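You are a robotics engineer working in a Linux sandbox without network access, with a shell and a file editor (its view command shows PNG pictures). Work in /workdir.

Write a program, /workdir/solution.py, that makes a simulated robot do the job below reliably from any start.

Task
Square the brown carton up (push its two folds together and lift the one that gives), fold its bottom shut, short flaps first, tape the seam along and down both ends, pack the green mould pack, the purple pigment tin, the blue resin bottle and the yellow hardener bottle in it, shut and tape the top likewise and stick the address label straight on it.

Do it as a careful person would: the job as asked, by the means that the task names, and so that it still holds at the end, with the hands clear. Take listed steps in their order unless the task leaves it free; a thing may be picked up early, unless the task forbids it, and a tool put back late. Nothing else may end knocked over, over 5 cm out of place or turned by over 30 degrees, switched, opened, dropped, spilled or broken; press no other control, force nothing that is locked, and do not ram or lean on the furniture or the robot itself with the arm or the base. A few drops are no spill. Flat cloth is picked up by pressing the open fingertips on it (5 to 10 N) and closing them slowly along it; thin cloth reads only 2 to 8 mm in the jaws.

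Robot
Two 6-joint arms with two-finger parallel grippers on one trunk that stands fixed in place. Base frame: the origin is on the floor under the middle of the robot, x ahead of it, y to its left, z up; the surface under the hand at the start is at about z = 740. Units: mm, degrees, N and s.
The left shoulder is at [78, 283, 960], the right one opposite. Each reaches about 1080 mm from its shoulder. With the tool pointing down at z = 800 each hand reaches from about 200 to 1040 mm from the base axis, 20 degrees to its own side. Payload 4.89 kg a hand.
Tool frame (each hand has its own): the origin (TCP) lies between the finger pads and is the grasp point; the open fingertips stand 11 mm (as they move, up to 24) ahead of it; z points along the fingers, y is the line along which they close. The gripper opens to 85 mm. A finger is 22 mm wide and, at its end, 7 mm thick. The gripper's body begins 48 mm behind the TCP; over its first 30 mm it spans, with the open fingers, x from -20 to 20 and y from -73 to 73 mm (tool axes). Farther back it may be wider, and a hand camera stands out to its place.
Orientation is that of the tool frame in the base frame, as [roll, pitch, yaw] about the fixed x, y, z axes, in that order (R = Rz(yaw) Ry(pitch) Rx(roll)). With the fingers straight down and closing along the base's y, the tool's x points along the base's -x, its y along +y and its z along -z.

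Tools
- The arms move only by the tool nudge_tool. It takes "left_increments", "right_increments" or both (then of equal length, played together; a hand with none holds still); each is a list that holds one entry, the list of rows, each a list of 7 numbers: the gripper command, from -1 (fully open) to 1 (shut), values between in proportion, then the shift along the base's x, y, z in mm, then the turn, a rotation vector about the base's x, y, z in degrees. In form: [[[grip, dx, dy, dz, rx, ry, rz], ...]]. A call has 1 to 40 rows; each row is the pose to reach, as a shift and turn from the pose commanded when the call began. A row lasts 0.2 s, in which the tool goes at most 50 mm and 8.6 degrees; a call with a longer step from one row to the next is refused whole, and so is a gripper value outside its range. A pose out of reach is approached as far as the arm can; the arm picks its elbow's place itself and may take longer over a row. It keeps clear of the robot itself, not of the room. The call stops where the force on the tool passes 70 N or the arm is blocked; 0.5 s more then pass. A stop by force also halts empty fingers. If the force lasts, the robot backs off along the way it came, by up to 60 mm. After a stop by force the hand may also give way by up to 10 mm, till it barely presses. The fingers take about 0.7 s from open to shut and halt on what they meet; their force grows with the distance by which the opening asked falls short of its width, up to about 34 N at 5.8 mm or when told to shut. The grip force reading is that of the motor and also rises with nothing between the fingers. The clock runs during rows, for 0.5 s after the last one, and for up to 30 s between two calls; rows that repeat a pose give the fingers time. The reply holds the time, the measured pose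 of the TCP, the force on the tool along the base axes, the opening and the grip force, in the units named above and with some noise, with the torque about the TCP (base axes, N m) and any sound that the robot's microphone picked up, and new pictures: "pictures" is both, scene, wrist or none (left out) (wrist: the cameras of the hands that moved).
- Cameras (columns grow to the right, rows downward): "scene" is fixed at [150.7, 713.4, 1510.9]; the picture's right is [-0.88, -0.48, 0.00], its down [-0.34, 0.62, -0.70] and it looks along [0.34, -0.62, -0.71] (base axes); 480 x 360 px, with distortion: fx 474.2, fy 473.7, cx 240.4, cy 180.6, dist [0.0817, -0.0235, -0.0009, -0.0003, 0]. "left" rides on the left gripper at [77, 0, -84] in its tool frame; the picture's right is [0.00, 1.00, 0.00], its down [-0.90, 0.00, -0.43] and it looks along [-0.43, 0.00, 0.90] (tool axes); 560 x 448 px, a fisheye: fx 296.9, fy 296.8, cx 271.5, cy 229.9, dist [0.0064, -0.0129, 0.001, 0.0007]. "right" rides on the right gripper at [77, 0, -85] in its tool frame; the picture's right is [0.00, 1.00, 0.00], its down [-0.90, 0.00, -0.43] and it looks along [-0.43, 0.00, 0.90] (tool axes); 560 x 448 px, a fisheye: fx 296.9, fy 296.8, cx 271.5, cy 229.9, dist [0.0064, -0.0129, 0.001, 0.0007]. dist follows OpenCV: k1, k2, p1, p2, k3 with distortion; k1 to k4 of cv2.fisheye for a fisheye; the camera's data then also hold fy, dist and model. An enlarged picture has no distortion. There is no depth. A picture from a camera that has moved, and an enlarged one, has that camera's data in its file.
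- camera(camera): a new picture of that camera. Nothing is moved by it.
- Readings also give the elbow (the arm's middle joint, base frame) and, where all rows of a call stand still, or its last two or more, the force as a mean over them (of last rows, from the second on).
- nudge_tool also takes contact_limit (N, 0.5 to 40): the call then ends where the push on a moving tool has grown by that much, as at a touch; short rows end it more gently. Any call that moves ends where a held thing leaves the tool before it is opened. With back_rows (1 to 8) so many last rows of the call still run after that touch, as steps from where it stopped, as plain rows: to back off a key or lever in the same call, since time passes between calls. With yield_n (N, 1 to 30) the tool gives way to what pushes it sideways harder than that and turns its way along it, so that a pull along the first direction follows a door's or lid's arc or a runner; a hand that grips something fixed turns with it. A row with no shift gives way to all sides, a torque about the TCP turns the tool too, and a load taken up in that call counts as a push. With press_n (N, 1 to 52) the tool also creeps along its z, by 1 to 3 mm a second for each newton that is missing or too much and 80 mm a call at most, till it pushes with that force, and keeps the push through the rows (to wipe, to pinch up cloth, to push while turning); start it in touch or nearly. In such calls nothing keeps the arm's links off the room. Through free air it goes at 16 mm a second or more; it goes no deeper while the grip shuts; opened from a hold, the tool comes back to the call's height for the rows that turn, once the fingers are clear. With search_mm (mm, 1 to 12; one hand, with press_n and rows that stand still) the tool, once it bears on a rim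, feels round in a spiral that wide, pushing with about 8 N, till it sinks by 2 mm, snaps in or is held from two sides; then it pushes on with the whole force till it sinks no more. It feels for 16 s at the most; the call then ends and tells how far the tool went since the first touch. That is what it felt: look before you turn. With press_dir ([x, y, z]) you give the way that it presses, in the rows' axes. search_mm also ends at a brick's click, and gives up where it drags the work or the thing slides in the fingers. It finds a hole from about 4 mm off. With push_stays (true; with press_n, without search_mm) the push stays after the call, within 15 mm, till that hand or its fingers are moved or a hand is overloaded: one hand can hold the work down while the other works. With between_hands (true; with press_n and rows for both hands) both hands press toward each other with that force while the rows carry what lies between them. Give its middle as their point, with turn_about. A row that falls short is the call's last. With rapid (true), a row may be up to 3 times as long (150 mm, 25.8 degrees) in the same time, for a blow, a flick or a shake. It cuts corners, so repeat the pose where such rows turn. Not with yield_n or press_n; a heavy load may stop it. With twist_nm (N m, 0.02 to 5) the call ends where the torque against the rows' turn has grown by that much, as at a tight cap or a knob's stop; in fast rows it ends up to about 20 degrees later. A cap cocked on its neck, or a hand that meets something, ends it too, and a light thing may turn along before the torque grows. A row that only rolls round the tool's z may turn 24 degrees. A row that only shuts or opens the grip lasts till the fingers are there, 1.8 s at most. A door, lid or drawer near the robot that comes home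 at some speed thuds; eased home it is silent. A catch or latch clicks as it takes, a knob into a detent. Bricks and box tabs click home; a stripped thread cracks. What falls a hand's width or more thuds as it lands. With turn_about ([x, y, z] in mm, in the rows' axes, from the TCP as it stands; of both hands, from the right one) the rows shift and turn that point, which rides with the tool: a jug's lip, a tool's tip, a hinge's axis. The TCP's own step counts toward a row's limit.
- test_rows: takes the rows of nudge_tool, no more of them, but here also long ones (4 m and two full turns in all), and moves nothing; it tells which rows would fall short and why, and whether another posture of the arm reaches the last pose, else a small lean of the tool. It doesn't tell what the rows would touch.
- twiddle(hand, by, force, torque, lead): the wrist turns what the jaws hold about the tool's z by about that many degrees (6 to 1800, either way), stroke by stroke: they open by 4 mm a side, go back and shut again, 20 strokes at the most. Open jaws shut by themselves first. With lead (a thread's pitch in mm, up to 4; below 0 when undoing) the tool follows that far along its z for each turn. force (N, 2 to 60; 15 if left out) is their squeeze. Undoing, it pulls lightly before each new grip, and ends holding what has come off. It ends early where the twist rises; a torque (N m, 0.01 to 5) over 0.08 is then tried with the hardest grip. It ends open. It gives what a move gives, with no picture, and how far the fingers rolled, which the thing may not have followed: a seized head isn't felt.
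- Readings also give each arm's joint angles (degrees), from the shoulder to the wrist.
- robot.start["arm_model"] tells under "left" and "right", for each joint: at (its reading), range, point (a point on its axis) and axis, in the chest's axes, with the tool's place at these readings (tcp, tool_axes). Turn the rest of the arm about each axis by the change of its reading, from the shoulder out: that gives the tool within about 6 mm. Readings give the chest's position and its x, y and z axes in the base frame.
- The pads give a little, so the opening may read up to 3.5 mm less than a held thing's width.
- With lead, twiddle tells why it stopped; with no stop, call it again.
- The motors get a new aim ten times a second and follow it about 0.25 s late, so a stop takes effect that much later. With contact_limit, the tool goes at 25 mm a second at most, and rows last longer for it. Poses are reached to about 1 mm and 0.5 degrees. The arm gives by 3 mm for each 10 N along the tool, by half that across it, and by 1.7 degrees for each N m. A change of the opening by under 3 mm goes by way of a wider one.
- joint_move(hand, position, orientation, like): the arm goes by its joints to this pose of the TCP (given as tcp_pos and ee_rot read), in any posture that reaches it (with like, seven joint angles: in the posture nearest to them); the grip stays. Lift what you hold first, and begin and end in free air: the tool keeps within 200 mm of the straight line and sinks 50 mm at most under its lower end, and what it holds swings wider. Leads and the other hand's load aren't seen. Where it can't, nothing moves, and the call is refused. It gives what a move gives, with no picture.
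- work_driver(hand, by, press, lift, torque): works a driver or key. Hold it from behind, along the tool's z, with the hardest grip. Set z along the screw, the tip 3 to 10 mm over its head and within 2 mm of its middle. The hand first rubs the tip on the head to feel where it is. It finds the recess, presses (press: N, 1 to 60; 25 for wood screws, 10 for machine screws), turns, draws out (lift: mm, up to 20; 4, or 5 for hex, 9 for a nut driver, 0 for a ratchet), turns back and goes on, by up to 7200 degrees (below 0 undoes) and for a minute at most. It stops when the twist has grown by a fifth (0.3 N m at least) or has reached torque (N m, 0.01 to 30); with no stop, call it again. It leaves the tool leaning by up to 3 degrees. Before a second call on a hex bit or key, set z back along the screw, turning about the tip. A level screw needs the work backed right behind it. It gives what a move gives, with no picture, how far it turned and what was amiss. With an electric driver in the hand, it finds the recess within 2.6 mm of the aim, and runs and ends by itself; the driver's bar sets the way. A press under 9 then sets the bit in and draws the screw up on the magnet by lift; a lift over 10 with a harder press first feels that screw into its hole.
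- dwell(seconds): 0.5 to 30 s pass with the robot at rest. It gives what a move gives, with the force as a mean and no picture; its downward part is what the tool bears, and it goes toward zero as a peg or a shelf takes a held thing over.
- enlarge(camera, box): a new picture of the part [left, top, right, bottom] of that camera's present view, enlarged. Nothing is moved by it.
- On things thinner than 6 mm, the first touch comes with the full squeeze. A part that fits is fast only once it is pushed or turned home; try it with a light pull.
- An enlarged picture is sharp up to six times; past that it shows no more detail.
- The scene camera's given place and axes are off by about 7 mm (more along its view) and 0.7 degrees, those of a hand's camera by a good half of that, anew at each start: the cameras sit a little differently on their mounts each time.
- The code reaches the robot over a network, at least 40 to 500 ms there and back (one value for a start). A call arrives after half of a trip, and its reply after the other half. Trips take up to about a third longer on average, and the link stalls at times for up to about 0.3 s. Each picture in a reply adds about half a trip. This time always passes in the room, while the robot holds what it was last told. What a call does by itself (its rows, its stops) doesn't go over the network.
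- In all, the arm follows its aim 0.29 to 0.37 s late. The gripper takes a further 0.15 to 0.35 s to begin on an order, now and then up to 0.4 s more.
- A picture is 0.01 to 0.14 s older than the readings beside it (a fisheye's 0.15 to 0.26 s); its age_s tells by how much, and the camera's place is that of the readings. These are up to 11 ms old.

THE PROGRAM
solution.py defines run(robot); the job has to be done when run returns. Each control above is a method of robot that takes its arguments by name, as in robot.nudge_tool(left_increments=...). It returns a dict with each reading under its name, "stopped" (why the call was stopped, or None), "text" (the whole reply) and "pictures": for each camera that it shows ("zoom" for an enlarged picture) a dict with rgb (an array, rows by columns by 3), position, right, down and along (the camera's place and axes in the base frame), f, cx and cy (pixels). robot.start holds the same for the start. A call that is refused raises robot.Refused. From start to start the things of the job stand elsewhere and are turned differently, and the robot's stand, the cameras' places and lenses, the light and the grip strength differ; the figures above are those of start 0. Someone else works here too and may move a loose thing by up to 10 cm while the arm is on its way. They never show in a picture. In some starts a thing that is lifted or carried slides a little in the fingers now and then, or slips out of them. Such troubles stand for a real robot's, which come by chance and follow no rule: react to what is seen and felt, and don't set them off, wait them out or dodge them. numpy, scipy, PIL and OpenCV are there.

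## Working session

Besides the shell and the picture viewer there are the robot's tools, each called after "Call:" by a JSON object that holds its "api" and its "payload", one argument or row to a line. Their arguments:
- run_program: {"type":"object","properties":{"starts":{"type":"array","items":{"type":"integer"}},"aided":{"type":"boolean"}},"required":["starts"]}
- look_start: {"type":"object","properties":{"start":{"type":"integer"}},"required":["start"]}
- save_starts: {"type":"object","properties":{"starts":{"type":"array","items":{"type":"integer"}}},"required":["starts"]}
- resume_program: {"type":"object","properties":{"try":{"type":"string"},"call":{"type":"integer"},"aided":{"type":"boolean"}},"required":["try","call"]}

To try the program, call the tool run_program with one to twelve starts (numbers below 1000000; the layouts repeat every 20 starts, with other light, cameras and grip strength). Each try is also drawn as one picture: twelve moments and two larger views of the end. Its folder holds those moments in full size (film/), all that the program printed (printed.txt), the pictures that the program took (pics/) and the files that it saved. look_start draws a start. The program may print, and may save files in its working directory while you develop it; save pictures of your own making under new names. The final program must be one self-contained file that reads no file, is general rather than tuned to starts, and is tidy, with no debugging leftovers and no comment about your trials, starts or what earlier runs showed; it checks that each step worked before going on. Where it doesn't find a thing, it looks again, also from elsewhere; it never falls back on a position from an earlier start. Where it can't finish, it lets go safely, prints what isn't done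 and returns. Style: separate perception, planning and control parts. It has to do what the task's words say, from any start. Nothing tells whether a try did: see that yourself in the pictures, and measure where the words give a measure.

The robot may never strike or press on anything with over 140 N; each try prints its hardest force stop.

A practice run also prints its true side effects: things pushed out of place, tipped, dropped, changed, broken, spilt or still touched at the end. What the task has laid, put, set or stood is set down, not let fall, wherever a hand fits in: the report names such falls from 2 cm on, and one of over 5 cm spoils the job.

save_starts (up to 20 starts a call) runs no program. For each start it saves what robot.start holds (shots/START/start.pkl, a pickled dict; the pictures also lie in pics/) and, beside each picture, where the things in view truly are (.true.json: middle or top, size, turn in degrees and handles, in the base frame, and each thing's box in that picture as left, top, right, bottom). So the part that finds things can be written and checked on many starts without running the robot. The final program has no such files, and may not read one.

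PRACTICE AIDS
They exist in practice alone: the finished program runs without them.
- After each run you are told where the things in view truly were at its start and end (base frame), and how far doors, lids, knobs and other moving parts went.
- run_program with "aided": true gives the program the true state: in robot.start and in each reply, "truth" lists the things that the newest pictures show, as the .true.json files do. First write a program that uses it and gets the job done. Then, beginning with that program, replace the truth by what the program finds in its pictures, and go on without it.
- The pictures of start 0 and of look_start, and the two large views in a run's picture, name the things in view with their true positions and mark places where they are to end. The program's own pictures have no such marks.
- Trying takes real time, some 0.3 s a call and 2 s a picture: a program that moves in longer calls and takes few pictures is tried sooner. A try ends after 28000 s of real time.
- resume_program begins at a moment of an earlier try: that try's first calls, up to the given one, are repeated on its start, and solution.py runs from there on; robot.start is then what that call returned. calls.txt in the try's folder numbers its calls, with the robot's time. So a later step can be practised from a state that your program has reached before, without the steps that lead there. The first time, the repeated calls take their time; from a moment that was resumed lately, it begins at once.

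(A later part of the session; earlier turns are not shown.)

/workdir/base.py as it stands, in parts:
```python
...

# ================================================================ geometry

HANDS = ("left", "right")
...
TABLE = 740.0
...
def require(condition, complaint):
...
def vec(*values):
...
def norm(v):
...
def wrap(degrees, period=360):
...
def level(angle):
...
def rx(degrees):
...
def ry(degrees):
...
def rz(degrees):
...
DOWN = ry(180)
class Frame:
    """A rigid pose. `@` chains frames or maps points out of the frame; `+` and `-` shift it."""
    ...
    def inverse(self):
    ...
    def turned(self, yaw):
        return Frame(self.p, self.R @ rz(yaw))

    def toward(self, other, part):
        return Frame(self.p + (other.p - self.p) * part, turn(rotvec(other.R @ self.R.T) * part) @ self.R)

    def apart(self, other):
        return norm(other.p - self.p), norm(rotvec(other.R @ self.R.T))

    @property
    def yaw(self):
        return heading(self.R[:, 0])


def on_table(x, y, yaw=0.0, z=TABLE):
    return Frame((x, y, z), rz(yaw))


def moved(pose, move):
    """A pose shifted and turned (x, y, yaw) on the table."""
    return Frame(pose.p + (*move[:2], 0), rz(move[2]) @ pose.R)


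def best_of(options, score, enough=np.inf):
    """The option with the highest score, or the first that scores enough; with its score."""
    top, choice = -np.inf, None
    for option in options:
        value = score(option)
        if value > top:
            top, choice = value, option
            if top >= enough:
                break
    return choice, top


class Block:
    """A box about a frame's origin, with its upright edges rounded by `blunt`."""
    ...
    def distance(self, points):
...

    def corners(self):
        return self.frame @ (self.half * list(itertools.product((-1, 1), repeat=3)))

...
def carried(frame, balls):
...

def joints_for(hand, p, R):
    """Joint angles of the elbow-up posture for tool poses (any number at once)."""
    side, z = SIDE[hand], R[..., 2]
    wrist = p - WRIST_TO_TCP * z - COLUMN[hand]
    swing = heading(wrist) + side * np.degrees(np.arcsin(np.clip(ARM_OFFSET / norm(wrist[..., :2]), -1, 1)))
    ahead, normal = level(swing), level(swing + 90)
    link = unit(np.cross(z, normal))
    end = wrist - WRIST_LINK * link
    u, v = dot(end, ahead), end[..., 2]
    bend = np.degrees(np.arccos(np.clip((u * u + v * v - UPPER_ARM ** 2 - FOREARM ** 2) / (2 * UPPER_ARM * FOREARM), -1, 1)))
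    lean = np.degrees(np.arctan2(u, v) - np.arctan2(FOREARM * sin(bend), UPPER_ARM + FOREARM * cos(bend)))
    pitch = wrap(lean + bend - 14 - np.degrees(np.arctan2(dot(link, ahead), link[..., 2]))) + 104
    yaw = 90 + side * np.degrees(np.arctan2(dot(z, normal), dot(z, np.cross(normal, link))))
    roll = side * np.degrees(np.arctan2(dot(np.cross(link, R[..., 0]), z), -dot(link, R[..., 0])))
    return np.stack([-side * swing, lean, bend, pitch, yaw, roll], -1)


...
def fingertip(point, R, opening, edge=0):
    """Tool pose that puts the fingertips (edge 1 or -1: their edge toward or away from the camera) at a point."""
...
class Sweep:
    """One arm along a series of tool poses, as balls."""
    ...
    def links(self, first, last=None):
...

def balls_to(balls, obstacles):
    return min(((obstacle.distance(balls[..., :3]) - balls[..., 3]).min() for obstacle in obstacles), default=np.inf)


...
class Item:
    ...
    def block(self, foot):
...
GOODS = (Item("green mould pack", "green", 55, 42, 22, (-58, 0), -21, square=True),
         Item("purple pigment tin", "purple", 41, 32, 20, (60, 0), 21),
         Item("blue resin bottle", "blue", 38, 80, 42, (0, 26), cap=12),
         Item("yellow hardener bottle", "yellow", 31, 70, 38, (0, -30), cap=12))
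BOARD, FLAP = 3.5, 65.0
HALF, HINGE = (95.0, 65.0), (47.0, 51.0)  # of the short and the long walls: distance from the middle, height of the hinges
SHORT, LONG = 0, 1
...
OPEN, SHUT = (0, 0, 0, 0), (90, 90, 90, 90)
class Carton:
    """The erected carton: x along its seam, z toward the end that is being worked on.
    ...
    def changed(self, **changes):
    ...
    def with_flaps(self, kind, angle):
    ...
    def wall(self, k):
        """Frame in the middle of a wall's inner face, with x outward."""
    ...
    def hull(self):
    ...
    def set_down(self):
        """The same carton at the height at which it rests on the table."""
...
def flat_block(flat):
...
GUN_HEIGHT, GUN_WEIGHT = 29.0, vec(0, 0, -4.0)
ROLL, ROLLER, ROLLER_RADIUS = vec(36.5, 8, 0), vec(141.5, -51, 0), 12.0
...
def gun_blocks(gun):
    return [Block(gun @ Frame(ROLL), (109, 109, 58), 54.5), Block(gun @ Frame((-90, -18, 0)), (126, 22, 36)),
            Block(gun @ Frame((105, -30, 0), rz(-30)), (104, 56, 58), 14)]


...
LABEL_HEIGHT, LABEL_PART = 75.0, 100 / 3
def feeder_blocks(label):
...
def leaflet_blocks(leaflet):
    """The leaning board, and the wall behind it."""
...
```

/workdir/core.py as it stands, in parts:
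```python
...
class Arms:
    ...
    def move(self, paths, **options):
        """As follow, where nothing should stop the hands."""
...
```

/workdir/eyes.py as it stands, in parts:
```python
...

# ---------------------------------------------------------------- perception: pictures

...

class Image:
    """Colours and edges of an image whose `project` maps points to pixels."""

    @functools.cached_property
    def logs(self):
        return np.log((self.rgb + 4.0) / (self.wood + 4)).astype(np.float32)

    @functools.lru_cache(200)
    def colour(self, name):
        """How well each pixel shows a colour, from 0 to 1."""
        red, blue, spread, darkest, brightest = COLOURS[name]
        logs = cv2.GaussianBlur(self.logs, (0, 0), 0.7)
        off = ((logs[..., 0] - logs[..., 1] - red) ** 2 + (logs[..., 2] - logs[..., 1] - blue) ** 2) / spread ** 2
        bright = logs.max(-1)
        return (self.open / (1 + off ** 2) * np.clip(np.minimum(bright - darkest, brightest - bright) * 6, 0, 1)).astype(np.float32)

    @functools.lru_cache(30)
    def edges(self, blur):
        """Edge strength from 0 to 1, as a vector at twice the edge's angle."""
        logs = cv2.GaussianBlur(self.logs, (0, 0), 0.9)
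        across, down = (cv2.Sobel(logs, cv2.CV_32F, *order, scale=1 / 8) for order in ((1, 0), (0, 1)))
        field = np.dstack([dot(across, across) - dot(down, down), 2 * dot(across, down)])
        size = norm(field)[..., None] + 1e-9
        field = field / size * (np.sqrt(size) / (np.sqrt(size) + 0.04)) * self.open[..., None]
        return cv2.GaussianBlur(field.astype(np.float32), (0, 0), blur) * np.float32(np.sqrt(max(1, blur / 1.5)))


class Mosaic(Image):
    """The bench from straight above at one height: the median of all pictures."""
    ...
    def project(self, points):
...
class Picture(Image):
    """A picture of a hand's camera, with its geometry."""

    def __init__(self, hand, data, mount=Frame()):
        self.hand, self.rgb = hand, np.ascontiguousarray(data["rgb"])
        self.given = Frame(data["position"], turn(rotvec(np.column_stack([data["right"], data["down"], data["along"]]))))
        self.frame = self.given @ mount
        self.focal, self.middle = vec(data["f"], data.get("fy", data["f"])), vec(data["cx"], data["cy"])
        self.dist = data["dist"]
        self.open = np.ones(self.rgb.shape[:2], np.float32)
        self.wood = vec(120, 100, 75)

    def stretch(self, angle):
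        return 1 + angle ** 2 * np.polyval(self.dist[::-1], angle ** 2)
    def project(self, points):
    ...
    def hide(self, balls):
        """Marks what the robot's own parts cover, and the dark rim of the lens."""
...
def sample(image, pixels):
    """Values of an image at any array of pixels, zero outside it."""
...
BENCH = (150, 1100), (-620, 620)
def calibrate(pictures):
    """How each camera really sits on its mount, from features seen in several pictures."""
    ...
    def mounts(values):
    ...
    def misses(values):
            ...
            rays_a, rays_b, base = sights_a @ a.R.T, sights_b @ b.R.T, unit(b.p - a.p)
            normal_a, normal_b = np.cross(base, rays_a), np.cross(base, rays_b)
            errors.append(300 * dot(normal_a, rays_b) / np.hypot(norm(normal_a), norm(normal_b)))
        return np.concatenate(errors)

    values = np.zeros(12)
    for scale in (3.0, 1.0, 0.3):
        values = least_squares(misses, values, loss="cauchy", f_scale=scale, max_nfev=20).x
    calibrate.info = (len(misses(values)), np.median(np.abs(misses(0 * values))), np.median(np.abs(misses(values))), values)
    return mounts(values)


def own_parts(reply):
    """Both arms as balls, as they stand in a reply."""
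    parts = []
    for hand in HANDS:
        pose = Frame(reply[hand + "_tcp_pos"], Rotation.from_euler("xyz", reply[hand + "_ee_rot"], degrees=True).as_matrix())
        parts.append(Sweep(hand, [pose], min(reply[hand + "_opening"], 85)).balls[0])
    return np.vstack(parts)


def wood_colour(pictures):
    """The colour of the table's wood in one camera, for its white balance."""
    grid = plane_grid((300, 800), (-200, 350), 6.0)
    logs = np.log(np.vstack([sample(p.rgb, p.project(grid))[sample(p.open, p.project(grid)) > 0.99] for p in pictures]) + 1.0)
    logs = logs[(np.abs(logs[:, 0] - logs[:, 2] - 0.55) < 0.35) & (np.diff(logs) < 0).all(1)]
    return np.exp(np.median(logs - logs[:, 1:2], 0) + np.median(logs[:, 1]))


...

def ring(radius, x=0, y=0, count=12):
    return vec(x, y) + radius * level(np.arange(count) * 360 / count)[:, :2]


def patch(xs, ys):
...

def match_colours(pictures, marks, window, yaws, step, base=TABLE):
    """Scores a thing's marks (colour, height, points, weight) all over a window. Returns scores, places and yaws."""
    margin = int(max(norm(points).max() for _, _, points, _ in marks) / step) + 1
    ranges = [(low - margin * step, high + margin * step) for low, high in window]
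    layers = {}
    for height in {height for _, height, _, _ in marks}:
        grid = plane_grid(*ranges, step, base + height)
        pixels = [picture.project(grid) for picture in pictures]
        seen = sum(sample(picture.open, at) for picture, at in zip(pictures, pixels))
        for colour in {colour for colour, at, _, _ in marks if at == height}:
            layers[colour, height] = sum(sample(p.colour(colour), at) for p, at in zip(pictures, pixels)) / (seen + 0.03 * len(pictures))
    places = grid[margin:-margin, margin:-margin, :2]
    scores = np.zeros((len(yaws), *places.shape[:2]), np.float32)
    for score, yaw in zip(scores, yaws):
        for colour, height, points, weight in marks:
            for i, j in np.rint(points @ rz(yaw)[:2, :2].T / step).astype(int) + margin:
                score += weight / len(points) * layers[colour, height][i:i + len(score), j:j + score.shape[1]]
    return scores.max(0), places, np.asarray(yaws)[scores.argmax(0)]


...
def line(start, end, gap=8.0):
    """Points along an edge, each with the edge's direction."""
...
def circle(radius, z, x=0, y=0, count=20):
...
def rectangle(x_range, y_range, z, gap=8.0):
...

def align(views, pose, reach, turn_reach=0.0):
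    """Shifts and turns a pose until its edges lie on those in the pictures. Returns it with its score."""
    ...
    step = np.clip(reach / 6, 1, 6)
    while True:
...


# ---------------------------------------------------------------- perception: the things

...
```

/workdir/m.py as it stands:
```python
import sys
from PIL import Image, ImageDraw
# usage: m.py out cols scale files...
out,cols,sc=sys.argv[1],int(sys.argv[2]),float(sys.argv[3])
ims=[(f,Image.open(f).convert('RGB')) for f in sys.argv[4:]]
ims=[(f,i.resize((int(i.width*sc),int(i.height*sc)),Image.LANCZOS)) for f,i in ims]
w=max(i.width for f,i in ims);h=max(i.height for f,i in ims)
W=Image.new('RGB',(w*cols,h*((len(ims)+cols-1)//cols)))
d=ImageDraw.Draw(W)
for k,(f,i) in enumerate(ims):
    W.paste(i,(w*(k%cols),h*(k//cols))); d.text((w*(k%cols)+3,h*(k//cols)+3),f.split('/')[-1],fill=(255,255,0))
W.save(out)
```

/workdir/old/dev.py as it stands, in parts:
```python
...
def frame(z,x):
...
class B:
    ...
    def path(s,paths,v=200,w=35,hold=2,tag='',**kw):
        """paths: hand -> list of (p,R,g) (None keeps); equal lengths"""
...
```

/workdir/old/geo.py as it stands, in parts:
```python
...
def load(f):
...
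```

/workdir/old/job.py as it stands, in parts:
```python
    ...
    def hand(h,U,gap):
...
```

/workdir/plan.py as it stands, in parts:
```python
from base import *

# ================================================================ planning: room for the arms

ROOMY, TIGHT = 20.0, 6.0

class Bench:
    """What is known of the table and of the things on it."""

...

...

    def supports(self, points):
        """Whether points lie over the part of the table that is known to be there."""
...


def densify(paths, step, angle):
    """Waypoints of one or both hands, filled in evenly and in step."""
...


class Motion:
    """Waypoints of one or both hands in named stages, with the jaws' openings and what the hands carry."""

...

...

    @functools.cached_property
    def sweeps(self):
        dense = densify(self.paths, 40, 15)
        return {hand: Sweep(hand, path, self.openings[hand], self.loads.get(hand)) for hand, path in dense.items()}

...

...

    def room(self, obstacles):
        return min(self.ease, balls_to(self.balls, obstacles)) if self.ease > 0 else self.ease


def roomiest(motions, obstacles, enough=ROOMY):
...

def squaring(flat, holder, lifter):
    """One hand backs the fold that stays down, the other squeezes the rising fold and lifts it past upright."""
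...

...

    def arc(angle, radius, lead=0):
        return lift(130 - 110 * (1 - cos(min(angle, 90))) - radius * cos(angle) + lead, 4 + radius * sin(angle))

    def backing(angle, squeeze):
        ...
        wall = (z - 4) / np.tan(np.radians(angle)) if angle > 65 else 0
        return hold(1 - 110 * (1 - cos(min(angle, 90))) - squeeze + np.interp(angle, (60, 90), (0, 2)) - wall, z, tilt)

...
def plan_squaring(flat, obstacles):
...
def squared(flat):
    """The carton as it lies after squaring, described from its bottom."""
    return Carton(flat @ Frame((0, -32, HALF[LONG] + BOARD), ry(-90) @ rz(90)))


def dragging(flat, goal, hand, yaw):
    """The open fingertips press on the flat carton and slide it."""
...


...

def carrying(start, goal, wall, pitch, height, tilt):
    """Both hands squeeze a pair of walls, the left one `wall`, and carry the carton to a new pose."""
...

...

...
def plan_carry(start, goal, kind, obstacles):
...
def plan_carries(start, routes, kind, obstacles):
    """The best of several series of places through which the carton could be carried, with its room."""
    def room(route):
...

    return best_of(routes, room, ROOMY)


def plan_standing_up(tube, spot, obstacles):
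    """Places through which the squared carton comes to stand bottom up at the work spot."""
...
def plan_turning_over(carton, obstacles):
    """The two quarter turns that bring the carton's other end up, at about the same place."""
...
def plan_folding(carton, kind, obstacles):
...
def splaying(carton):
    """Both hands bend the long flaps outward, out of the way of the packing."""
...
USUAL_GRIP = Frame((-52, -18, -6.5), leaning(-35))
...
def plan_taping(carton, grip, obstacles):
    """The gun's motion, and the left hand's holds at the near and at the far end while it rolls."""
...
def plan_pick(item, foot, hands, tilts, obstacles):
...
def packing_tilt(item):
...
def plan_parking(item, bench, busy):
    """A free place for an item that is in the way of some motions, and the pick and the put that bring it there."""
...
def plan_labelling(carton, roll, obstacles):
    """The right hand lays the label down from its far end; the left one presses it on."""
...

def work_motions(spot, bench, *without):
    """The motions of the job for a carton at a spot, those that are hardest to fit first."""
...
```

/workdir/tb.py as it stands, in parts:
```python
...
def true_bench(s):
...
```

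```bash
cd /workdir; python3 - <<'E'
s=open('plan.py').read()
s=s.replace("def squaring(flat, holder, lifter):","SLIDE = 125.0  # how far the carton slides toward the lifting hand as it opens\n\n\ndef squaring(flat, holder, lifter):")
s=s.replace("130 - 110 * (1","130 - SLIDE * (1").replace("1 - 110 * (1","1 - SLIDE * (1").replace("Frame((0, -32, HALF[LONG] + BOARD)","Frame((0, 78 - SLIDE, HALF[LONG] + BOARD)")
a=s.index("def dragging("); b=s.index("def carrying(")
s=s[:a]+'''def plan_drag(flat, goal, obstacles):
    """The open fingertips of one hand press on the flat carton and slide it."""
    places = [flat.toward(goal, part) for part in (0.25, 0.5, 0.75, 1)]

    def dragging(hand, yaw):
        grip = fingertip(vec(0, 0, 9), rz(yaw) @ DOWN, 85)
        return Motion({hand: 85}, down={hand: [flat @ grip + 110 * Z, flat @ grip + 12 * Z]},
                      slide={hand: [place @ grip for place in places]}, up={hand: [goal @ grip + 110 * Z]})

    motion = roomiest((dragging(hand, yaw) for hand in HANDS for yaw in (0, 90, -90)), obstacles)
    motion.freight = np.vstack([flat_block(place).balls(2) for place in places])
    return motion


def plan_flat_place(bench):
    """The nearest place to which the flat carton can slide and where it can be squared and taken up."""
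    obstacles, rim = bench.obstacles("carton", *GOODS), flat_block(Frame()).balls(2)
    least_gap = min(balls_to(carried(bench.flat, rim), obstacles) - 1, 10)

    def room(goal):
        if min(balls_to(carried(bench.flat.toward(goal, part), rim), obstacles) for part in (0.3, 0.6, 1)) < least_gap:
            return -np.inf
        margin = plan_squaring(goal, obstacles).margin
        if margin < TIGHT or not bench.supports(goal @ patch((-60, 60), (-150, 150), 0)):
            return min(margin, 0)
        return min(margin, plan_carry(squared(goal), squared(goal), SHORT, obstacles).margin)

    if room(bench.flat) >= 10:
        return bench.flat
    moves = itertools.product(range(-90, 91, 15), range(-90, 91, 15), (0, -12, 12, -24, 24))
    moves = sorted(moves, key=lambda move: np.hypot(*move[:2]) + 3 * abs(move[2]))
    return best_of((moved(bench.flat, move) for move in moves[:400]), room, 18)[0]


'''+s[b:]
a=s.index("def work_motions(")
s=s[:a]+'''def carries(start, route, kind, obstacles):
    return [plan_carry(before, after, kind, obstacles) for before, after in zip([start, *route], route)]


def work_motions(spot, bench, *without):
    """The motions for a carton at a spot, those that are hardest to fit first; each with whether the goods still stand about."""
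    obstacles, without_gun = bench.obstacles("carton", *without), bench.obstacles("carton", "gun", *without)
    bottom_up, upright = Carton(spot).set_down(), Carton(spot, lower=SHUT).set_down()
    for carton in (upright, bottom_up):
        yield from ((motion, carton is bottom_up) for motion in plan_taping(carton, USUAL_GRIP, without_gun))
    for kind in (SHORT, LONG):
        yield plan_folding(upright.with_flaps(LONG, -60), kind, obstacles), False
        yield plan_folding(bottom_up, kind, obstacles), True
    yield roomiest([splaying(upright)], obstacles), True
    yield plan_labelling(upright, 90, bench.obstacles("carton", "label", *without)), False
    taped = bottom_up.changed(upper=SHUT)
    yield from ((motion, True) for motion in carries(taped, plan_turning_over(taped, obstacles), LONG, obstacles))


def plan_work_spot(bench):
    """Where on the table the carton is folded, packed and taped: with room, and with few goods in the way."""
    obstacles, outline, best = bench.obstacles("carton", *GOODS), Block(Frame((0, 0, 50)), (200, 240, 100)).balls(5), 0

    def room(spot):
        nonlocal best
        margin = balls_to(carried(spot, outline), obstacles) + 5
        if margin <= best or not bench.supports(spot @ patch((-100, 100), (-70, 70), 0)):
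            return -np.inf
        for motion, _ in work_motions(spot, bench, *GOODS):
            margin = min(margin, motion.margin)
            if margin <= best:
                break
        best = max(best, margin)
        return margin

    def cost(spot):
        zone = Block(spot, (300, 300, 100))
        crowd = sum(zone.distance(foot.p) < item.width / 2 for item, foot in bench.goods.items())
        return np.hypot(spot.p[0] - 515, spot.p[1] - 30) + 2.5 * abs(spot.yaw) + 50 * crowd

    spots = [on_table(x, y, yaw) for x in range(390, 700, 25) for y in range(-95, 230, 25) for yaw in range(-45, 46, 15)]
    spot, margin = best_of(sorted(spots, key=cost)[:500], room, 15)
    require(margin > 2, "there is no room on the table to work on the carton")
    return spot


def plan_job(bench):
    """Where the carton is squared and where it is worked on, and the motions that the goods must be clear of."""
    obstacles, flat, spot = bench.obstacles("carton", *GOODS), plan_flat_place(bench), plan_work_spot(bench)
    motions = [plan_squaring(flat, obstacles), *(motion for motion, early in work_motions(spot, bench, *GOODS) if early)]
    motions += carries(squared(flat), plan_standing_up(squared(flat), spot, obstacles), SHORT, obstacles)
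    motions[0].freight = squared(flat).hull().balls(4)
    return flat, spot, motions + ([] if flat is bench.flat else [plan_drag(bench.flat, flat, obstacles)])
'''
s=s.replace("    return best_of(routes, room, ROOMY)\n","    return best_of(routes, room, 15)[0]\n").replace("through which the carton could be carried, with its room.","through which the carton could be carried.")
s=s.replace('''    @functools.cached_property
    def balls(self):
        return np.vstack([sweep.links(3).reshape(-1, 4) for sweep in self.sweeps.values()] + [self.freight])
''','''    @property
    def balls(self):
        """Everything that moves low enough to meet a thing on the table."""
        balls = np.vstack([sweep.links(3).reshape(-1, 4) for sweep in self.sweeps.values()] + [self.freight])
        return balls
''')
open('plan.py','w').write(s)
s=open('base.py').read()
s=s.replace('''def best_of(''','''def patch(xs, ys, z=0.0):
    return np.array([(x, y, z) for x in xs for y in ys], float)


def best_of(''')
open('base.py','w').write(s)
E
cat > /tmp/q.py <<'E'
import sys; sys.path.insert(0,'/workdir')
from tb import *
for s in map(int,sys.argv[1:]):
    b=true_bench(s); t=time.time()
    fl,spot,M=plan_job(b); t1=time.time()
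    d=(fl.p-b.flat.p)[:2],round(wrap(fl.yaw-b.flat.yaw)); o=[]
    for it in GOODS:
        gap=min(balls_to(m.balls,[it.block(b.goods[it])]) for m in M); pk=plan_pick(it,b.goods[it],('right','left'),(packing_tilt(it),),b.obstacles('carton',it)).margin
        if gap<10 or pk<8:
            try: p,pl=plan_parking(it,b,M); o.append('%s(%.0f,%.0f)->%s %s%.0f'%(it.colour,gap,pk,pl.p[:2].round(),p.hand[0],p.margin)); b.goods[it]=pl
            except Failed as e: o.append(it.colour+' FAIL')
    print(s,'drag',d,'spot',spot.p[:2],'%.0f'%spot.yaw,'n',len(M),'min %.0f'%min(m.margin for m in M),'%.0fs+%.0fs'%(t1-t,time.time()-t1),o,flush=True)
E
export OMP_NUM_THREADS=1 OPENBLAS_NUM_THREADS=1; (timeout 560 python3 /tmp/q.py 3 0 1 2 4 5 6 7 8 9 > /tmp/a.txt 2>&1 &  timeout 560 python3 /tmp/q.py 10 11 12 13 14 15 16 17 18 19 > /tmp/b.txt 2>&1; wait); cat /tmp/a.txt /tmp/b.txt
```

```text
3 drag (array([-15., -15.]), 0) spot [515.  30.] 0 n 12 min 20 2s+2s ['purple(-6,113)->[ 455. -240.] r20']
0 drag (array([-30.,   0.]), 0) spot [465.  55.] 0 n 12 min 18 106s+7s ['purple(-7,20)->[ 525. -181.] r17', 'blue(-7,31)->[ 379. -202.] r31', 'yellow(-15,27)->[ 610. -225.] r27']
1 drag (array([  0., -30.]), 0) spot [515.  55.] 0 n 12 min 20 2s+5s ['green(-24,27)->[657. -52.] r30', 'blue(-15,24)->[ 398. -260.] r24']
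2 drag (array([0., 0.]), 0) spot [515.  80.] 0 n 12 min 21 4s+1s ['yellow(-28,110)->[715. 134.] r26']
4 drag (array([  0., -15.]), 0) spot [440.  30.] 0 n 13 min 16 43s+5s ['green(-25,43)->[ 430. -490.] r26', 'blue(8,24)->[ 529. -510.] r24', 'yellow(40,2)->[ 552. -612.] r15']
5 drag (array([0., 0.]), 0) spot [515.  55.] 0 n 11 min 22 2s+4s ['blue(41,-1)->[660.  83.] r8', 'yellow(-3,21)->[646. 249.] r21']
6 drag (array([15., 15.]), 0) spot [490.  30.] 0 n 13 min 17 41s+2s ['green(11,-5)->[ 554. -453.] r5', 'blue(-22,56)->[595. 267.] r48']
7 drag (array([0., 0.]), 0) spot [440.  30.] 0 n 11 min 21 35s+2s ['green(-9,26)->[ 351. -308.] r25']
8 drag (array([  0., -15.]), 0) spot [515.  80.] 0 n 12 min 21 50s+3s ['green(-4,86)->[ 373. -145.] r62', 'blue(-19,27)->[622. 258.] r27', 'yellow(-16,45)->[653. 180.] r34']
9 drag (array([0., 0.]), 0) spot [490.  30.] 0 n 11 min 12 32s+4s ['purple(6,49)->[ 227. -112.] r21', 'blue(-19,79)->[585. 201.] r42', 'yellow(-10,25)->[551. -71.] r25']
10 drag (array([-30.,   0.]), 0) spot [515.  55.] 0 n 12 min 19 27s+5s ['green(-8,4)->[ 605. -411.] r19', 'purple(-8,29)->[648. 176.] l23', 'blue(2,146)->[ 494. -363.] r37']
11 drag (array([0., 0.]), 0) spot [565.  30.] 0 n 11 min 20 1s+3s ['green(-5,46)->[ 721. -216.] r26', 'purple(-18,122)->[890. -90.] r71', 'blue(-2,39)->[ 796. -211.] r23']
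12 drag (array([  0., -45.]), 0) spot [540.  30.] 0 n 12 min 18 15s+1s ['green(-18,27)->[350. 179.] r26', 'yellow(3,20)->[ 693. -246.] r20']
13 drag (array([-45.,   0.]), 0) spot [540. 130.] 15 n 12 min 15 40s+8s ['green(-7,51)->[ 447. -112.] r39', 'purple(2,23)->[597. -66.] r23', 'blue(1,20)->[ 687. -116.] r20', 'yellow(6,163)->[ 670. -293.] r48']
14 drag (array([0., 0.]), 0) spot [515. 130.] 15 n 11 min 20 49s+5s ['green(2,30)->[551. 309.] r21', 'purple(2,54)->[ 292. -108.] r36', 'blue(-0,35)->[ 637. -174.] r35', 'yellow(-1,63)->[481. -93.] r63']
15 drag (array([-30.,  30.]), 24) spot [515.  30.] 0 n 13 min 18 80s+2s ['green(28,5)->[ 462. -159.] r25']
16 drag (array([0., 0.]), 0) spot [565.  55.] 15 n 11 min 26 2s+0s ['green(6,37)->[ 785. -134.] r21']
17 drag (array([  0., -15.]), 0) spot [515.  30.] 0 n 12 min 16 5s+2s ['green(8,20)->[ 379. -163.] r20', 'yellow(-13,40)->[327.  99.] r30']
18 drag (array([-15.,   0.]), 0) spot [515.  55.] 0 n 12 min 23 12s+3s ['green(-1,21)->[ 589. -143.] r22', 'blue(-0,115)->[ 758. -175.] r21']
19 drag (array([  0., -15.]), 0) spot [490.   5.] -30 n 12 min 17 32s+2s ['green(-13,34)->[ 560. -521.] r23', 'blue(-3,95)->[654. -40.] r28']
```

```bash
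cd /workdir; python3 - <<'E'
s=open('base.py').read()
s=s.replace('''    def corners(self):
        return self.frame @ (self''','''    @functools.cached_property
    def top(self):
        return self.corners()[:, 2].max()

    def corners(self):
        return self.frame @ (self''')
s=s.replace('''def balls_to(balls, obstacles):
    return min(((obstacle.distance(balls[..., :3]) - balls[..., 3]).min() for obstacle in obstacles), default=np.inf)
''','''def balls_to(balls, obstacles, far=100.0):
    """Least gap between balls and obstacles, up to `far`."""
    balls = balls.reshape(-1, 4)
    bottoms = balls[:, 2] - balls[:, 3]
    for obstacle in sorted(obstacles, key=lambda obstacle: obstacle.top):
        low = balls[bottoms < obstacle.top + far]
        far = min(far, (obstacle.distance(low[:, :3]) - low[:, 3]).min(initial=far))
    return far
''')
s=s.replace('''Block(gun @ Frame(ROLL), (109, 109, 58), 54.5), Block''','''Block(gun @ Frame(ROLL), (109, 109, 50), 54.5), Block(gun @ Frame(ROLL), (36, 36, 60), 18),
            Block''').replace('''(126, 22, 36)),
            Block(gun''','''(126, 22, 36)), Block(gun''')
open('base.py','w').write(s)
s=open('plan.py').read()
s=s.replace('''        """Everything that moves low enough to meet a thing on the table."""
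        balls = np.vstack([sweep.links(3).reshape(-1, 4) for sweep in self.sweeps.values()] + [self.freight])
        return balls
''','''        return np.vstack([sweep.links(3).reshape(-1, 4) for sweep in self.sweeps.values()] + [self.freight])
''')
s=s.replace("return min(self.ease, balls_to(self.balls, obstacles)) if self.ease > 0 else self.ease","return balls_to(self.balls, obstacles, min(self.ease, 45)) if self.ease > 0 else self.ease")
a=s.index("def work_motions(")
s=s[:a]+'''def work_steps(bench):
    """Planners for the motions at a work spot: those that come while the goods stand about, and the later ones."""
    obstacles, without_gun = bench.obstacles("carton", *GOODS), bench.obstacles("carton", "gun", *GOODS)

    def bottom_up(spot):
        return Carton(spot).set_down()

    def upright(spot):
        return Carton(spot, lower=SHUT).set_down()

    def turning(spot):
        taped = bottom_up(spot).changed(upper=SHUT)
        return carries(taped, plan_turning_over(taped, obstacles), LONG, obstacles)

    return ([lambda spot: plan_taping(bottom_up(spot), USUAL_GRIP, without_gun), turning,
             lambda spot: [plan_folding(bottom_up(spot), kind, obstacles) for kind in (SHORT, LONG)],
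             lambda spot: [roomiest([splaying(upright(spot))], obstacles)]],
            [lambda spot: plan_taping(upright(spot), USUAL_GRIP, without_gun),
             lambda spot: [plan_folding(upright(spot).with_flaps(LONG, -60), kind, obstacles) for kind in (SHORT, LONG)],
             lambda spot: [plan_labelling(upright(spot), 90, bench.obstacles("carton", "label", *GOODS))]])


def plan_work_spot(bench):
    """Where on the table the carton is folded, packed and taped: with room, and with few goods in the way."""
    early, late = work_steps(bench)
    steps, best = late + early, 0

    def room(spot):
        nonlocal best
        margin = np.inf
        for step in list(steps):
            margin = min(margin, *(motion.margin for motion in step(spot)))
            if margin <= best:
                steps.insert(0, steps.pop(steps.index(step)))
                break
        best = max(best, margin)
        return margin

    def cost(spot):
        zone = Block(spot @ Frame(10 * X), (290, 290, 100), 40)
        crowd = sum(zone.distance(foot.p) < item.width / 2 for item, foot in bench.goods.items())
        return np.hypot(spot.p[0] - 515, spot.p[1] - 30) + 2.5 * abs(spot.yaw) + 60 * crowd

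    obstacles, outline = bench.obstacles("carton", *GOODS), Block(Frame((0, 0, 50)), (220, 250, 100)).balls(5)
    spots = [on_table(x, y, yaw) for x in range(390, 700, 25) for y in range(-95, 230, 25) for yaw in range(-45, 46, 15)]
    spots = (spot for spot in sorted(spots, key=cost)
             if bench.supports(spot @ patch((-100, 100), (-70, 70))) and balls_to(carried(spot, outline), obstacles) > 0)
    spot, margin = best_of(itertools.islice(spots, 300), room, 14)
    require(margin > 2, "there is no room on the table to work on the carton")
    return spot


def plan_job(bench):
    """Where the carton is squared and where it is worked on, and the motions that the goods must be clear of."""
    obstacles, flat, spot = bench.obstacles("carton", *GOODS), plan_flat_place(bench), plan_work_spot(bench)
    motions = [plan_squaring(flat, obstacles), *(motion for step in work_steps(bench)[0] for motion in step(spot))]
    motions += carries(squared(flat), plan_standing_up(squared(flat), spot, obstacles), SHORT, obstacles)
    motions[0].freight = squared(flat).hull().balls(4)
    return flat, spot, motions + ([] if flat is bench.flat else [plan_drag(bench.flat, flat, obstacles)])
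'''
s=s.replace("if room(bench.flat) >= 10:","if room(bench.flat) >= 8:")
open('plan.py','w').write(s)
s=open('/tmp/q.py').read()
s=s.replace("o.append('%s(%.0f,%.0f)->%s %s%.0f'%(it.colour,gap,pk,","o.append('%s(%.0f#%d,%.0f)->%s %s%.0f'%(it.colour,gap,np.argmin([balls_to(m.balls,[it.block(b.goods[it])]) for m in M]),pk,")
open('/tmp/q.py','w').write(s)
E
export OMP_NUM_THREADS=1 OPENBLAS_NUM_THREADS=1; (timeout 560 python3 /tmp/q.py 3 0 1 2 4 5 6 7 8 9 > /tmp/a.txt 2>&1 &  timeout 560 python3 /tmp/q.py 10 11 12 13 14 15 16 17 18 19 > /tmp/b.txt 2>&1; wait); cat /tmp/a.txt /tmp/b.txt
```

```text
3 drag (array([-15., -15.]), 0) spot [515.  30.] 0 n 12 min 20 2s+3s ['purple(-6#9,45)->[ 455. -240.] r20']
0 drag (array([-30.,   0.]), 0) spot [465.  55.] 0 n 12 min 18 185s+7s ['purple(-7#11,20)->[ 525. -181.] r17', 'blue(-7#0,31)->[ 379. -202.] r31', 'yellow(-15#4,27)->[ 610. -225.] r27']
1 drag (array([  0., -30.]), 0) spot [515.  55.] 0 n 12 min 21 1s+5s ['green(-24#0,27)->[657. -52.] r30', 'blue(-15#0,24)->[ 398. -260.] r24']
2 drag (array([0., 0.]), 0) spot [515.  55.] 0 n 12 min 20 3s+3s ['green(4#9,44)->[409. 258.] r28', 'yellow(-28#0,45)->[715. 134.] r26']
4 drag (array([0., 0.]), 0) spot [440.  30.] 0 n 12 min 9 30s+5s ['green(-14#0,43)->[ 430. -490.] r26', 'blue(8#5,24)->[ 529. -510.] r24', 'yellow(45#0,2)->[ 552. -612.] r15']
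5 drag (array([0., 0.]), 0) spot [515.  55.] 0 n 11 min 22 1s+4s ['blue(41#1,-1)->[660.  83.] r8', 'yellow(-3#0,21)->[646. 249.] r21']
6 drag (array([15., 15.]), 0) spot [490.  30.] 0 n 13 min 17 19s+2s ['green(11#9,-5)->[ 554. -453.] r5', 'blue(-22#5,45)->[595. 267.] r45']
7 drag (array([0., 0.]), 0) spot [440.  30.] 0 n 11 min 21 25s+2s ['green(-9#0,26)->[ 351. -308.] r25']
8 drag (array([0., 0.]), 0) spot [515.  80.] 0 n 11 min 10 23s+4s ['green(-4#5,45)->[ 373. -145.] r45', 'blue(-19#5,27)->[622. 258.] r27', 'yellow(-16#5,45)->[653. 180.] r34']
9 drag (array([0., 0.]), 0) spot [490.  30.] 0 n 11 min 13 23s+4s ['purple(6#5,45)->[ 227. -112.] r21', 'blue(-19#10,45)->[585. 201.] r42', 'yellow(-10#5,25)->[551. -71.] r25']
10 drag (array([-30.,   0.]), 0) spot [515.  55.] 0 n 12 min 22 23s+7s ['green(-8#4,4)->[ 605. -411.] r19', 'purple(-8#0,29)->[648. 176.] l23', 'blue(2#0,45)->[ 494. -363.] r37']
11 drag (array([0., 0.]), 0) spot [565.  30.] 0 n 11 min 20 1s+5s ['green(-5#0,45)->[ 721. -216.] r26', 'purple(-18#10,45)->[890. -90.] r45', 'blue(-2#0,39)->[ 796. -211.] r23']
12 drag (array([  0., -45.]), 0) spot [515.  30.] 0 n 12 min 20 11s+2s ['green(-18#0,27)->[350. 179.] r26', 'yellow(3#11,20)->[ 693. -246.] r20']
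13 drag (array([-45.,   0.]), 0) spot [540. 130.] 15 n 12 min 15 53s+9s ['green(-7#11,45)->[ 447. -112.] r39', 'purple(2#0,23)->[597. -66.] r23', 'blue(1#11,20)->[ 687. -116.] r20', 'yellow(6#11,45)->[ 670. -293.] r45']
14 drag (array([0., 0.]), 0) spot [515. 130.] 15 n 11 min 20 114s+4s ['green(2#0,30)->[551. 309.] r21', 'purple(2#0,45)->[ 292. -108.] r36', 'blue(-0#9,35)->[ 637. -174.] r35', 'yellow(-1#4,45)->[481. -93.] r45']
15 drag (array([-30.,  30.]), 24) spot [515.  30.] 0 n 13 min 18 40s+2s ['green(28#5,5)->[ 462. -159.] r25']
16 drag (array([0., 0.]), 0) spot [565.  30.] 0 n 11 min 20 1s+0s ['green(6#0,37)->[ 785. -134.] r21']
17 drag (array([  0., -15.]), 0) spot [465.  30.] 0 n 12 min 19 1s+1s ['yellow(-13#0,45)->[347. 199.] r30']
18 drag (array([-15.,   0.]), 0) spot [515.  55.] 0 n 12 min 23 3s+3s ['green(-1#0,21)->[ 589. -143.] r22', 'blue(-0#11,45)->[ 758. -175.] r21']
19 drag (array([  0., -15.]), 0) spot [490.   5.] -30 n 12 min 17 25s+1s ['green(-13#0,34)->[ 560. -521.] r23', 'blue(-3#10,45)->[654. -40.] r28']
```

```bash
cd /workdir; python3 - <<'E'
old=open('old/eyes.py').read()
a=old.index("# ---------------------------------------------------------------- perception: pictures"); b=old.index("# ---------------------------------------------------------------- perception: the things")
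s="from base import *\n\n"+old[a:b]
s=s.replace("# ----------------------------------------------------------------","# ================================================================")
s=s.replace("    calibrate.info = (len(misses(values)), np.median(np.abs(misses(0 * values))), np.median(np.abs(misses(values))), values)\n","")
def cut(s,start,end):
    i=s.index(start); j=s.index(end,i); return s[:i]+s[j:]
s=cut(s,"def on_table(","def ring("); s=cut(s,"def patch(","def match_colours("); s=cut(s,"def moved(","def align("); s=cut(s,"def own_parts(","def wood_colour(")
s=s.replace("return vec(x, y) + radius * level(np.arange(count) * 360 / count)[:, :2]","return vec(x, y, 0) + radius * level(np.arange(count) * 360 / count)")
s=s.replace("np.rint(points @ rz(yaw)[:2, :2].T / step)","np.rint(points @ rz(yaw)[:2].T / step)")
s=s.replace("""    @functools.lru_cache(200)
    def colour""","""    @remembered
    def colour""").replace("""    @functools.lru_cache(30)
    def edges""","""    @remembered
    def edges""").replace('''class Image:
''','''def remembered(method):
    @functools.wraps(method)
    def recall(self, key):
        store = vars(self).setdefault("results", {})
        if (method, key) not in store:
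            store[method, key] = method(self, key)
        return store[method, key]
    return recall


class Image:
''')
s+='''class Cameras:
    """Turns replies into pictures, with what was learnt about each hand's camera."""

    def __init__(self):
        self.mounts, self.wood = {hand: Frame() for hand in HANDS}, {hand: vec(120, 100, 75) for hand in HANDS}

    def pictures(self, reply, loads=None):
        parts = np.vstack([Sweep(hand, [tool_pose(reply, hand)], min(reply[hand + "_opening"], 85), (loads or {}).get(hand)).balls[0] for hand in HANDS])
        pictures = [Picture(hand, reply["pictures"][hand], self.mounts[hand], self.wood[hand]) for hand in HANDS if hand in reply["pictures"]]
        for picture in pictures:
            picture.hide(parts)
        return pictures

    def learn(self, replies):
        """Calibrates from replies that show the bench, and returns their pictures."""
        pictures = [picture for reply in replies for picture in self.pictures(reply)]
        self.mounts = calibrate(pictures)
        self.wood = {hand: wood_colour([picture for picture in pictures if picture.hand == hand]) for hand in HANDS}
        return [picture for reply in replies for picture in self.pictures(reply)]


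# ================================================================ perception: the things on the bench


def item_marks(item):
    body, half = item.height - 1.6 * item.cap, item.width / 2
    if item.cap:
        return [(item.colour, body - 8, ring(half - 5), 0.4), (item.colour, 15, ring(half / 2), 0.3), (item.colour, body / 2, ring(half + 7), -0.3),
                ("white", item.height, ring(item.cap - 4), 0.4), ("white", item.height, ring(item.cap + 5), -0.3)]
    inner, outer = (rectangle((-r, r), (-r, r), 0, 12)[:, 0] if item.square else ring(r) for r in (half - 4, half + 5))
    return [(item.colour, body - 2, inner, 0.6), (item.colour, body / 2, ring(half / 2), 0.4), (item.colour, body - 2, outer, -0.5)]


def find_item(pictures, item, window, base=TABLE, allowed=None):
    """The foot of an item that stands upright, or None."""
    half = item.width / 2
    foot, score = spot(pictures, item_marks(item), window, np.arange(0, 90, 7.5) if item.square else [0.0], base=base, allowed=allowed)
    edges = rectangle((-half, half), (-half, half), item.height, 6) if item.square else circle(item.cap or half, item.height)
    return align([(picture, edges) for picture in pictures], foot, 4, 5 * item.square)[0] if score > 0.38 else None


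GUN_MARKS = [("red", 53, ring(26, *ROLL[:2]), 0.3), ("orange", 53, ring(46, *ROLL[:2]), 0.3), ("red", 53, ring(46, *ROLL[:2]), -0.3),
             ("red", 40, patch(range(-145, -35, 12), (-24, -12)), 0.4), ("red", 40, patch(range(-145, -35, 12), (-37, 1)), -0.3)]
GUN_EDGES = np.vstack([circle(38, 53, *ROLL[:2], 28), circle(54.5, 53, *ROLL[:2], 28),
                       line((-145, -29, 40), (-35, -29, 40), 5), line((-145, -7, 40), (-35, -7, 40), 5)])


def find_gun(pictures, window, yaws=np.arange(0, 360, 6)):
    gun, score = spot(pictures, GUN_MARKS, window, yaws, 5.0)
    return align([(picture, GUN_EDGES) for picture in pictures], gun, 4, 3)[0] + GUN_HEIGHT * Z if score > 0.42 else None


LABEL_MARKS = [("white", LABEL_HEIGHT, np.vstack([patch(range(-45, 50, 10), (-23, 23)), patch((-46, 46), (-12, 0, 12))]), 0.7),
               ("white", LABEL_HEIGHT, np.vstack([patch(range(-45, 50, 10), (-33, 33)), patch((-57, 58), (-12, 0, 12))]), -0.7),
               ("dark", 10, patch(range(25, 140, 20), (-25, 0, 25)), 0.3)]
LABEL_EDGES = rectangle((-50, 50), (-27, 27), LABEL_HEIGHT - 0.5, 6)


def find_label(pictures, window, yaws=np.arange(0, 360, 6)):
    label, score = spot(pictures, LABEL_MARKS, window, yaws)
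    return align([(picture, LABEL_EDGES) for picture in pictures], label, 4, 4)[0] if score > 0.5 else None


LEAFLET_MARKS = [("white", 8, patch((12,), range(-200, 201, 20)), 0.6), ("white", 8, patch((-8,), range(-200, 201, 20)), -0.6),
                 ("white", 8, patch((10, 20), (-202, 202)), 0.2), ("white", 8, patch((5, 12), (-222, 222)), -0.2),
                 ("white", 140, patch((102,), range(-200, 201, 20)), 0.2)]


def find_leaflets(pictures):
    """The leaflets that lean on the wall."""
    found = []
    for _ in range(2):
        def apart(places):
            return np.all([norm(places - other.p[:2]) > 400 for other in found], 0)

        leaflet, score = spot(pictures, LEAFLET_MARKS, BENCH, np.arange(-60, 61, 3), 6.0, allowed=apart)
        found += [leaflet] * (score > 0.65)
    return found


FLAT_EDGES = np.vstack([line((s * x0, y0, z), (s * x1, y1, z), gap) for s in (1, -1) for x0, y0, x1, y1, z, gap in (
    (112, 155, 112, 30, 9, 10), (116, 25, 116, -158, 10, 10), (47, 155, 47, 30, 9, 14), (51, 25, 51, -158, 10, 14),
    (53, 30, 110, 30, 11, 4), (53, 26, 110, 26, 11, 4), (0, 157, 110, 156, 7, 10), (0, -163, 50, -163, 7, 10), (53, -159, 114, -159, 7, 10))])
FLAT_MARKS = [("card", 9, patch((-100, -75, -25, 25, 75, 100), (-145, -100, -50, 0, 55, 100, 145)), 1.0),
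              ("card", 9, np.vstack([patch((-128, 128), range(-150, 151, 30)), patch(range(-100, 101, 25), (-175, 170))]), -0.7)]


def find_flat(pictures, window):
    rough, score = spot(pictures, FLAT_MARKS, window, np.arange(0, 180, 5), 6.0)
    views = [(picture, FLAT_EDGES) for picture in pictures]
    return max((align(views, rough.turned(half), 15, 6) for half in (0, 180)), key=lambda found: found[1])[0] if score > 0.55 else None


class Clutter:
    """The other things on the craft mat, as one low obstacle."""

    top = TABLE + 66

    def __init__(self, pictures, known):
        self.view = Mosaic(pictures, TABLE + 2)
        mat = ndimage.binary_opening(self.view.colour("mat") > 0.4, iterations=4)
        parts, count = ndimage.label(mat)
        mat &= (np.bincount(parts.ravel()) > 1200)[parts]
        self.mat = self.view.grid[mat]
        inside = np.zeros(mat.shape, np.uint8)
        if mat.any():
            cv2.fillConvexPoly(inside, cv2.convexHull(np.argwhere(mat)[:, ::-1].astype(np.int32)), 1)
        taken = inside.astype(bool) & (self.view.colour("mat") < 0.3) & (self.view.colour("wood") * ~ndimage.binary_erosion(inside, iterations=8) < 0.5)
        for block in known:
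            taken &= block.distance(self.view.grid * (1, 1, 0) + block.frame.p[2] * Z) > 6
        taken = ndimage.binary_opening(taken, iterations=5)
        self.free = (ndimage.distance_transform_edt(~taken) * self.view.step - 2 if taken.any() else np.full(mat.shape, 500)).astype(np.float32)

    def distance(self, points):
        pixels = np.clip(self.view.project(points), 0, np.array(self.free.shape[::-1]) - 1)
        aside, above = sample(self.free, pixels), points[..., 2] - self.top
        return np.hypot(np.maximum(aside, 0), np.maximum(above, 0)) + np.minimum(np.maximum(aside, above), 0)


def find_bench(pictures):
    """Everything on the bench, and the names of what was not found."""
    flat, gun, label, leaflets = find_flat(pictures, BENCH), find_gun(pictures, BENCH), find_label(pictures, BENCH), find_leaflets(pictures)

    def before_leaflets(places):
        return np.all([(places - leaflet.p[:2]) @ leaflet.R[:2, 0] < 10 + 500 * (np.abs((places - leaflet.p[:2]) @ leaflet.R[:2, 1]) > 215)
                       for leaflet in leaflets], 0)

    goods = {item: find_item(pictures, item, BENCH, allowed=before_leaflets) for item in GOODS}
    named = {"carton": flat, "tape gun": gun, "label": label, **{item.name: foot for item, foot in goods.items()}}
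    missing = [name for name, pose in named.items() if pose is None]
    if missing:
        return None, missing
    known = [flat_block(flat), *gun_blocks(gun), *feeder_blocks(label), *(item.block(foot) for item, foot in goods.items())]
    clutter = Clutter(pictures, known)
    footprints = [*(block.corners() for block in known), *(leaflet @ patch((0,), (-210, 210)) for leaflet in leaflets), clutter.mat]
    fixed = [clutter, *feeder_blocks(label), *(block for leaflet in leaflets for block in leaflet_blocks(leaflet))]
    return Bench(fixed, ConvexHull(np.vstack(footprints)[:, :2]).equations, flat, gun, label, goods), []
'''
s=s.replace("def __init__(self, hand, data, mount=Frame()):","def __init__(self, hand, data, mount, wood):").replace("        self.wood = vec(120, 100, 75)\n\n    def stretch","        self.wood = wood\n\n    def stretch")
open('eyes.py','w').write(s)
p=open('plan.py').read(); a=p.index("class Bench:"); b=p.index("def densify(")
bench=p[a:b]; open('plan.py','w').write(p[:a]+p[b:])
s=open('base.py').read()
s+="\n\n"+bench.rstrip()+"\n"
s=s.replace('''def joints_for(''','''def tool_pose(reply, hand):
    roll, pitch, yaw = reply[hand + "_ee_rot"]
    return Frame(reply[hand + "_tcp_pos"], rz(yaw) @ ry(pitch) @ rx(roll))


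def joints_for(''')
open('base.py','w').write(s)
E
cat > sv.py <<'E'
from eyes import *
from tb import layout,true_bench,glob,pickle,time
def save(f,im): cv2.imwrite(f,np.clip(im,0,255).astype(np.uint8)[:,:,::-1])
def tile(ims,cols):
    ims=[i if i.ndim==3 else np.dstack([i]*3) for i in ims]
    ims=ims+[0*ims[0]]*(-len(ims)%cols); return np.vstack([np.hstack(ims[k:k+cols]) for k in range(0,len(ims),cols)])
S10=[0,1,2,4,6,7,11,13,15,16]
E
cat > /tmp/q3.py <<'E'
import sys; sys.path.insert(0,'/workdir')
from sv import *
for s in map(int,sys.argv[1:]):
    t=time.time(); R=pickle.load(open(f'/workdir/runs/043_start{s}/survey.pkl','rb')); c=Cameras(); P=c.learn(R); b,miss=find_bench(P); tb=true_bench(s)
    if miss: print(s,miss); continue
    print(s,'%.0fs'%(time.time()-t),len(b.fixed),'flat',(tb.flat.inverse()@b.flat.p)[:2],'%.1f'%wrap(b.flat.yaw-tb.flat.yaw),'gun',b.gun.p-tb.gun.p,'%.1f'%wrap(b.gun.yaw-tb.gun.yaw),'label',(b.label.p-tb.label.p)[:2],[round(norm(b.goods[i].p-tb.goods[i].p),1) for i in GOODS],flush=True)
    cl=b.fixed[0]; im=np.exp(cl.view.logs)*vec(120,100,75)*1.2; im[(cl.free<0.5)&(ndimage.maximum_filter(cl.free,3)>0)]=(0,0,255)
    inside=(cl.view.grid[...,:2]@b.table[:,:2].T+b.table[:,2]).max(-1); im[np.abs(inside)<1.5]=(0,255,0); save(f'/tmp/cl{s}.png',im[::-1,::-1])
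    cl.view.results={}; del cl.view.logs; b.goods={i.name:f for i,f in b.goods.items()}; pickle.dump(b,open(f'/workdir/v/bench{s}.pkl','wb'))
E
export OMP_NUM_THREADS=1 OPENBLAS_NUM_THREADS=1; (timeout 560 python3 /tmp/q3.py 0 1 2 4 6 > /tmp/a.txt 2>&1 &  timeout 560 python3 /tmp/q3.py 7 11 13 15 16 > /tmp/b.txt 2>&1; wait); cat /tmp/a.txt /tmp/b.txt; python3 m.py v/a.png 3 0.9 /tmp/cl{0,2,4,6,7,11,13,15,16}.png
```

```text
0 28s 7 flat [1.4 1.6] 0.5 gun [-0.5  3.5  0. ] 0.1 label [0.5 1.8] [np.float64(2.1), np.float64(1.5), np.float64(1.8), np.float64(1.8)]
1 23s 7 flat [-0.1  0.1] 0.0 gun [-1.   1.5  0. ] 0.0 label [-1.2  0.8] [np.float64(0.9), np.float64(0.6), np.float64(1.6), np.float64(1.1)]
2 20s 7 flat [-1.7 -1.7] -0.4 gun [-0.8  1.2  0. ] 0.5 label [-0.8  1. ] [np.float64(0.8), np.float64(0.6), np.float64(1.5), np.float64(1.5)]
4 22s 7 flat [ 0.4 -0.7] 0.4 gun [0.  0.2 0. ] 0.4 label [-0.8  0.2] [np.float64(0.5), np.float64(0.2), np.float64(1.0), np.float64(1.2)]
6 20s 7 flat [ 0.7 -0.8] -0.1 gun [0.  2.5 0. ] 0.4 label [1.  0.2] [np.float64(1.1), np.float64(1.3), np.float64(0.6), np.float64(1.7)]
7 28s 7 flat [-0.7  1. ] -0.1 gun [-1.   1.2  0. ] -0.6 label [-1.5  1.5] [np.float64(0.6), np.float64(0.8), np.float64(2.2), np.float64(1.6)]
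11 23s 5 flat [0.4 1.2] 0.5 gun [-1.5 -0.2  0. ] 0.6 label [-1.2 -0.5] [np.float64(0.2), np.float64(0.0), np.float64(1.0), np.float64(2.1)]
13 20s 7 flat [-0.9 -0.5] -0.5 gun [-0.8  0.   0. ] 0.5 label [-1.2  0. ] [np.float64(0.9), np.float64(1.3), np.float64(0.6), np.float64(1.1)]
15 21s 7 flat [ 0.2 -0.3] -0.1 gun [-0.2  1.   0. ] 0.0 label [-0.8  0.5] [np.float64(0.6), np.float64(0.2), np.float64(1.2), np.float64(0.6)]
16 19s 5 flat [ 0.6 -0.1] -0.2 gun [-1.2  2.2  0. ] 0.5 label [-0.5  1. ] [np.float64(1.3), np.float64(0.4), np.float64(0.9), np.float64(1.3)]
```

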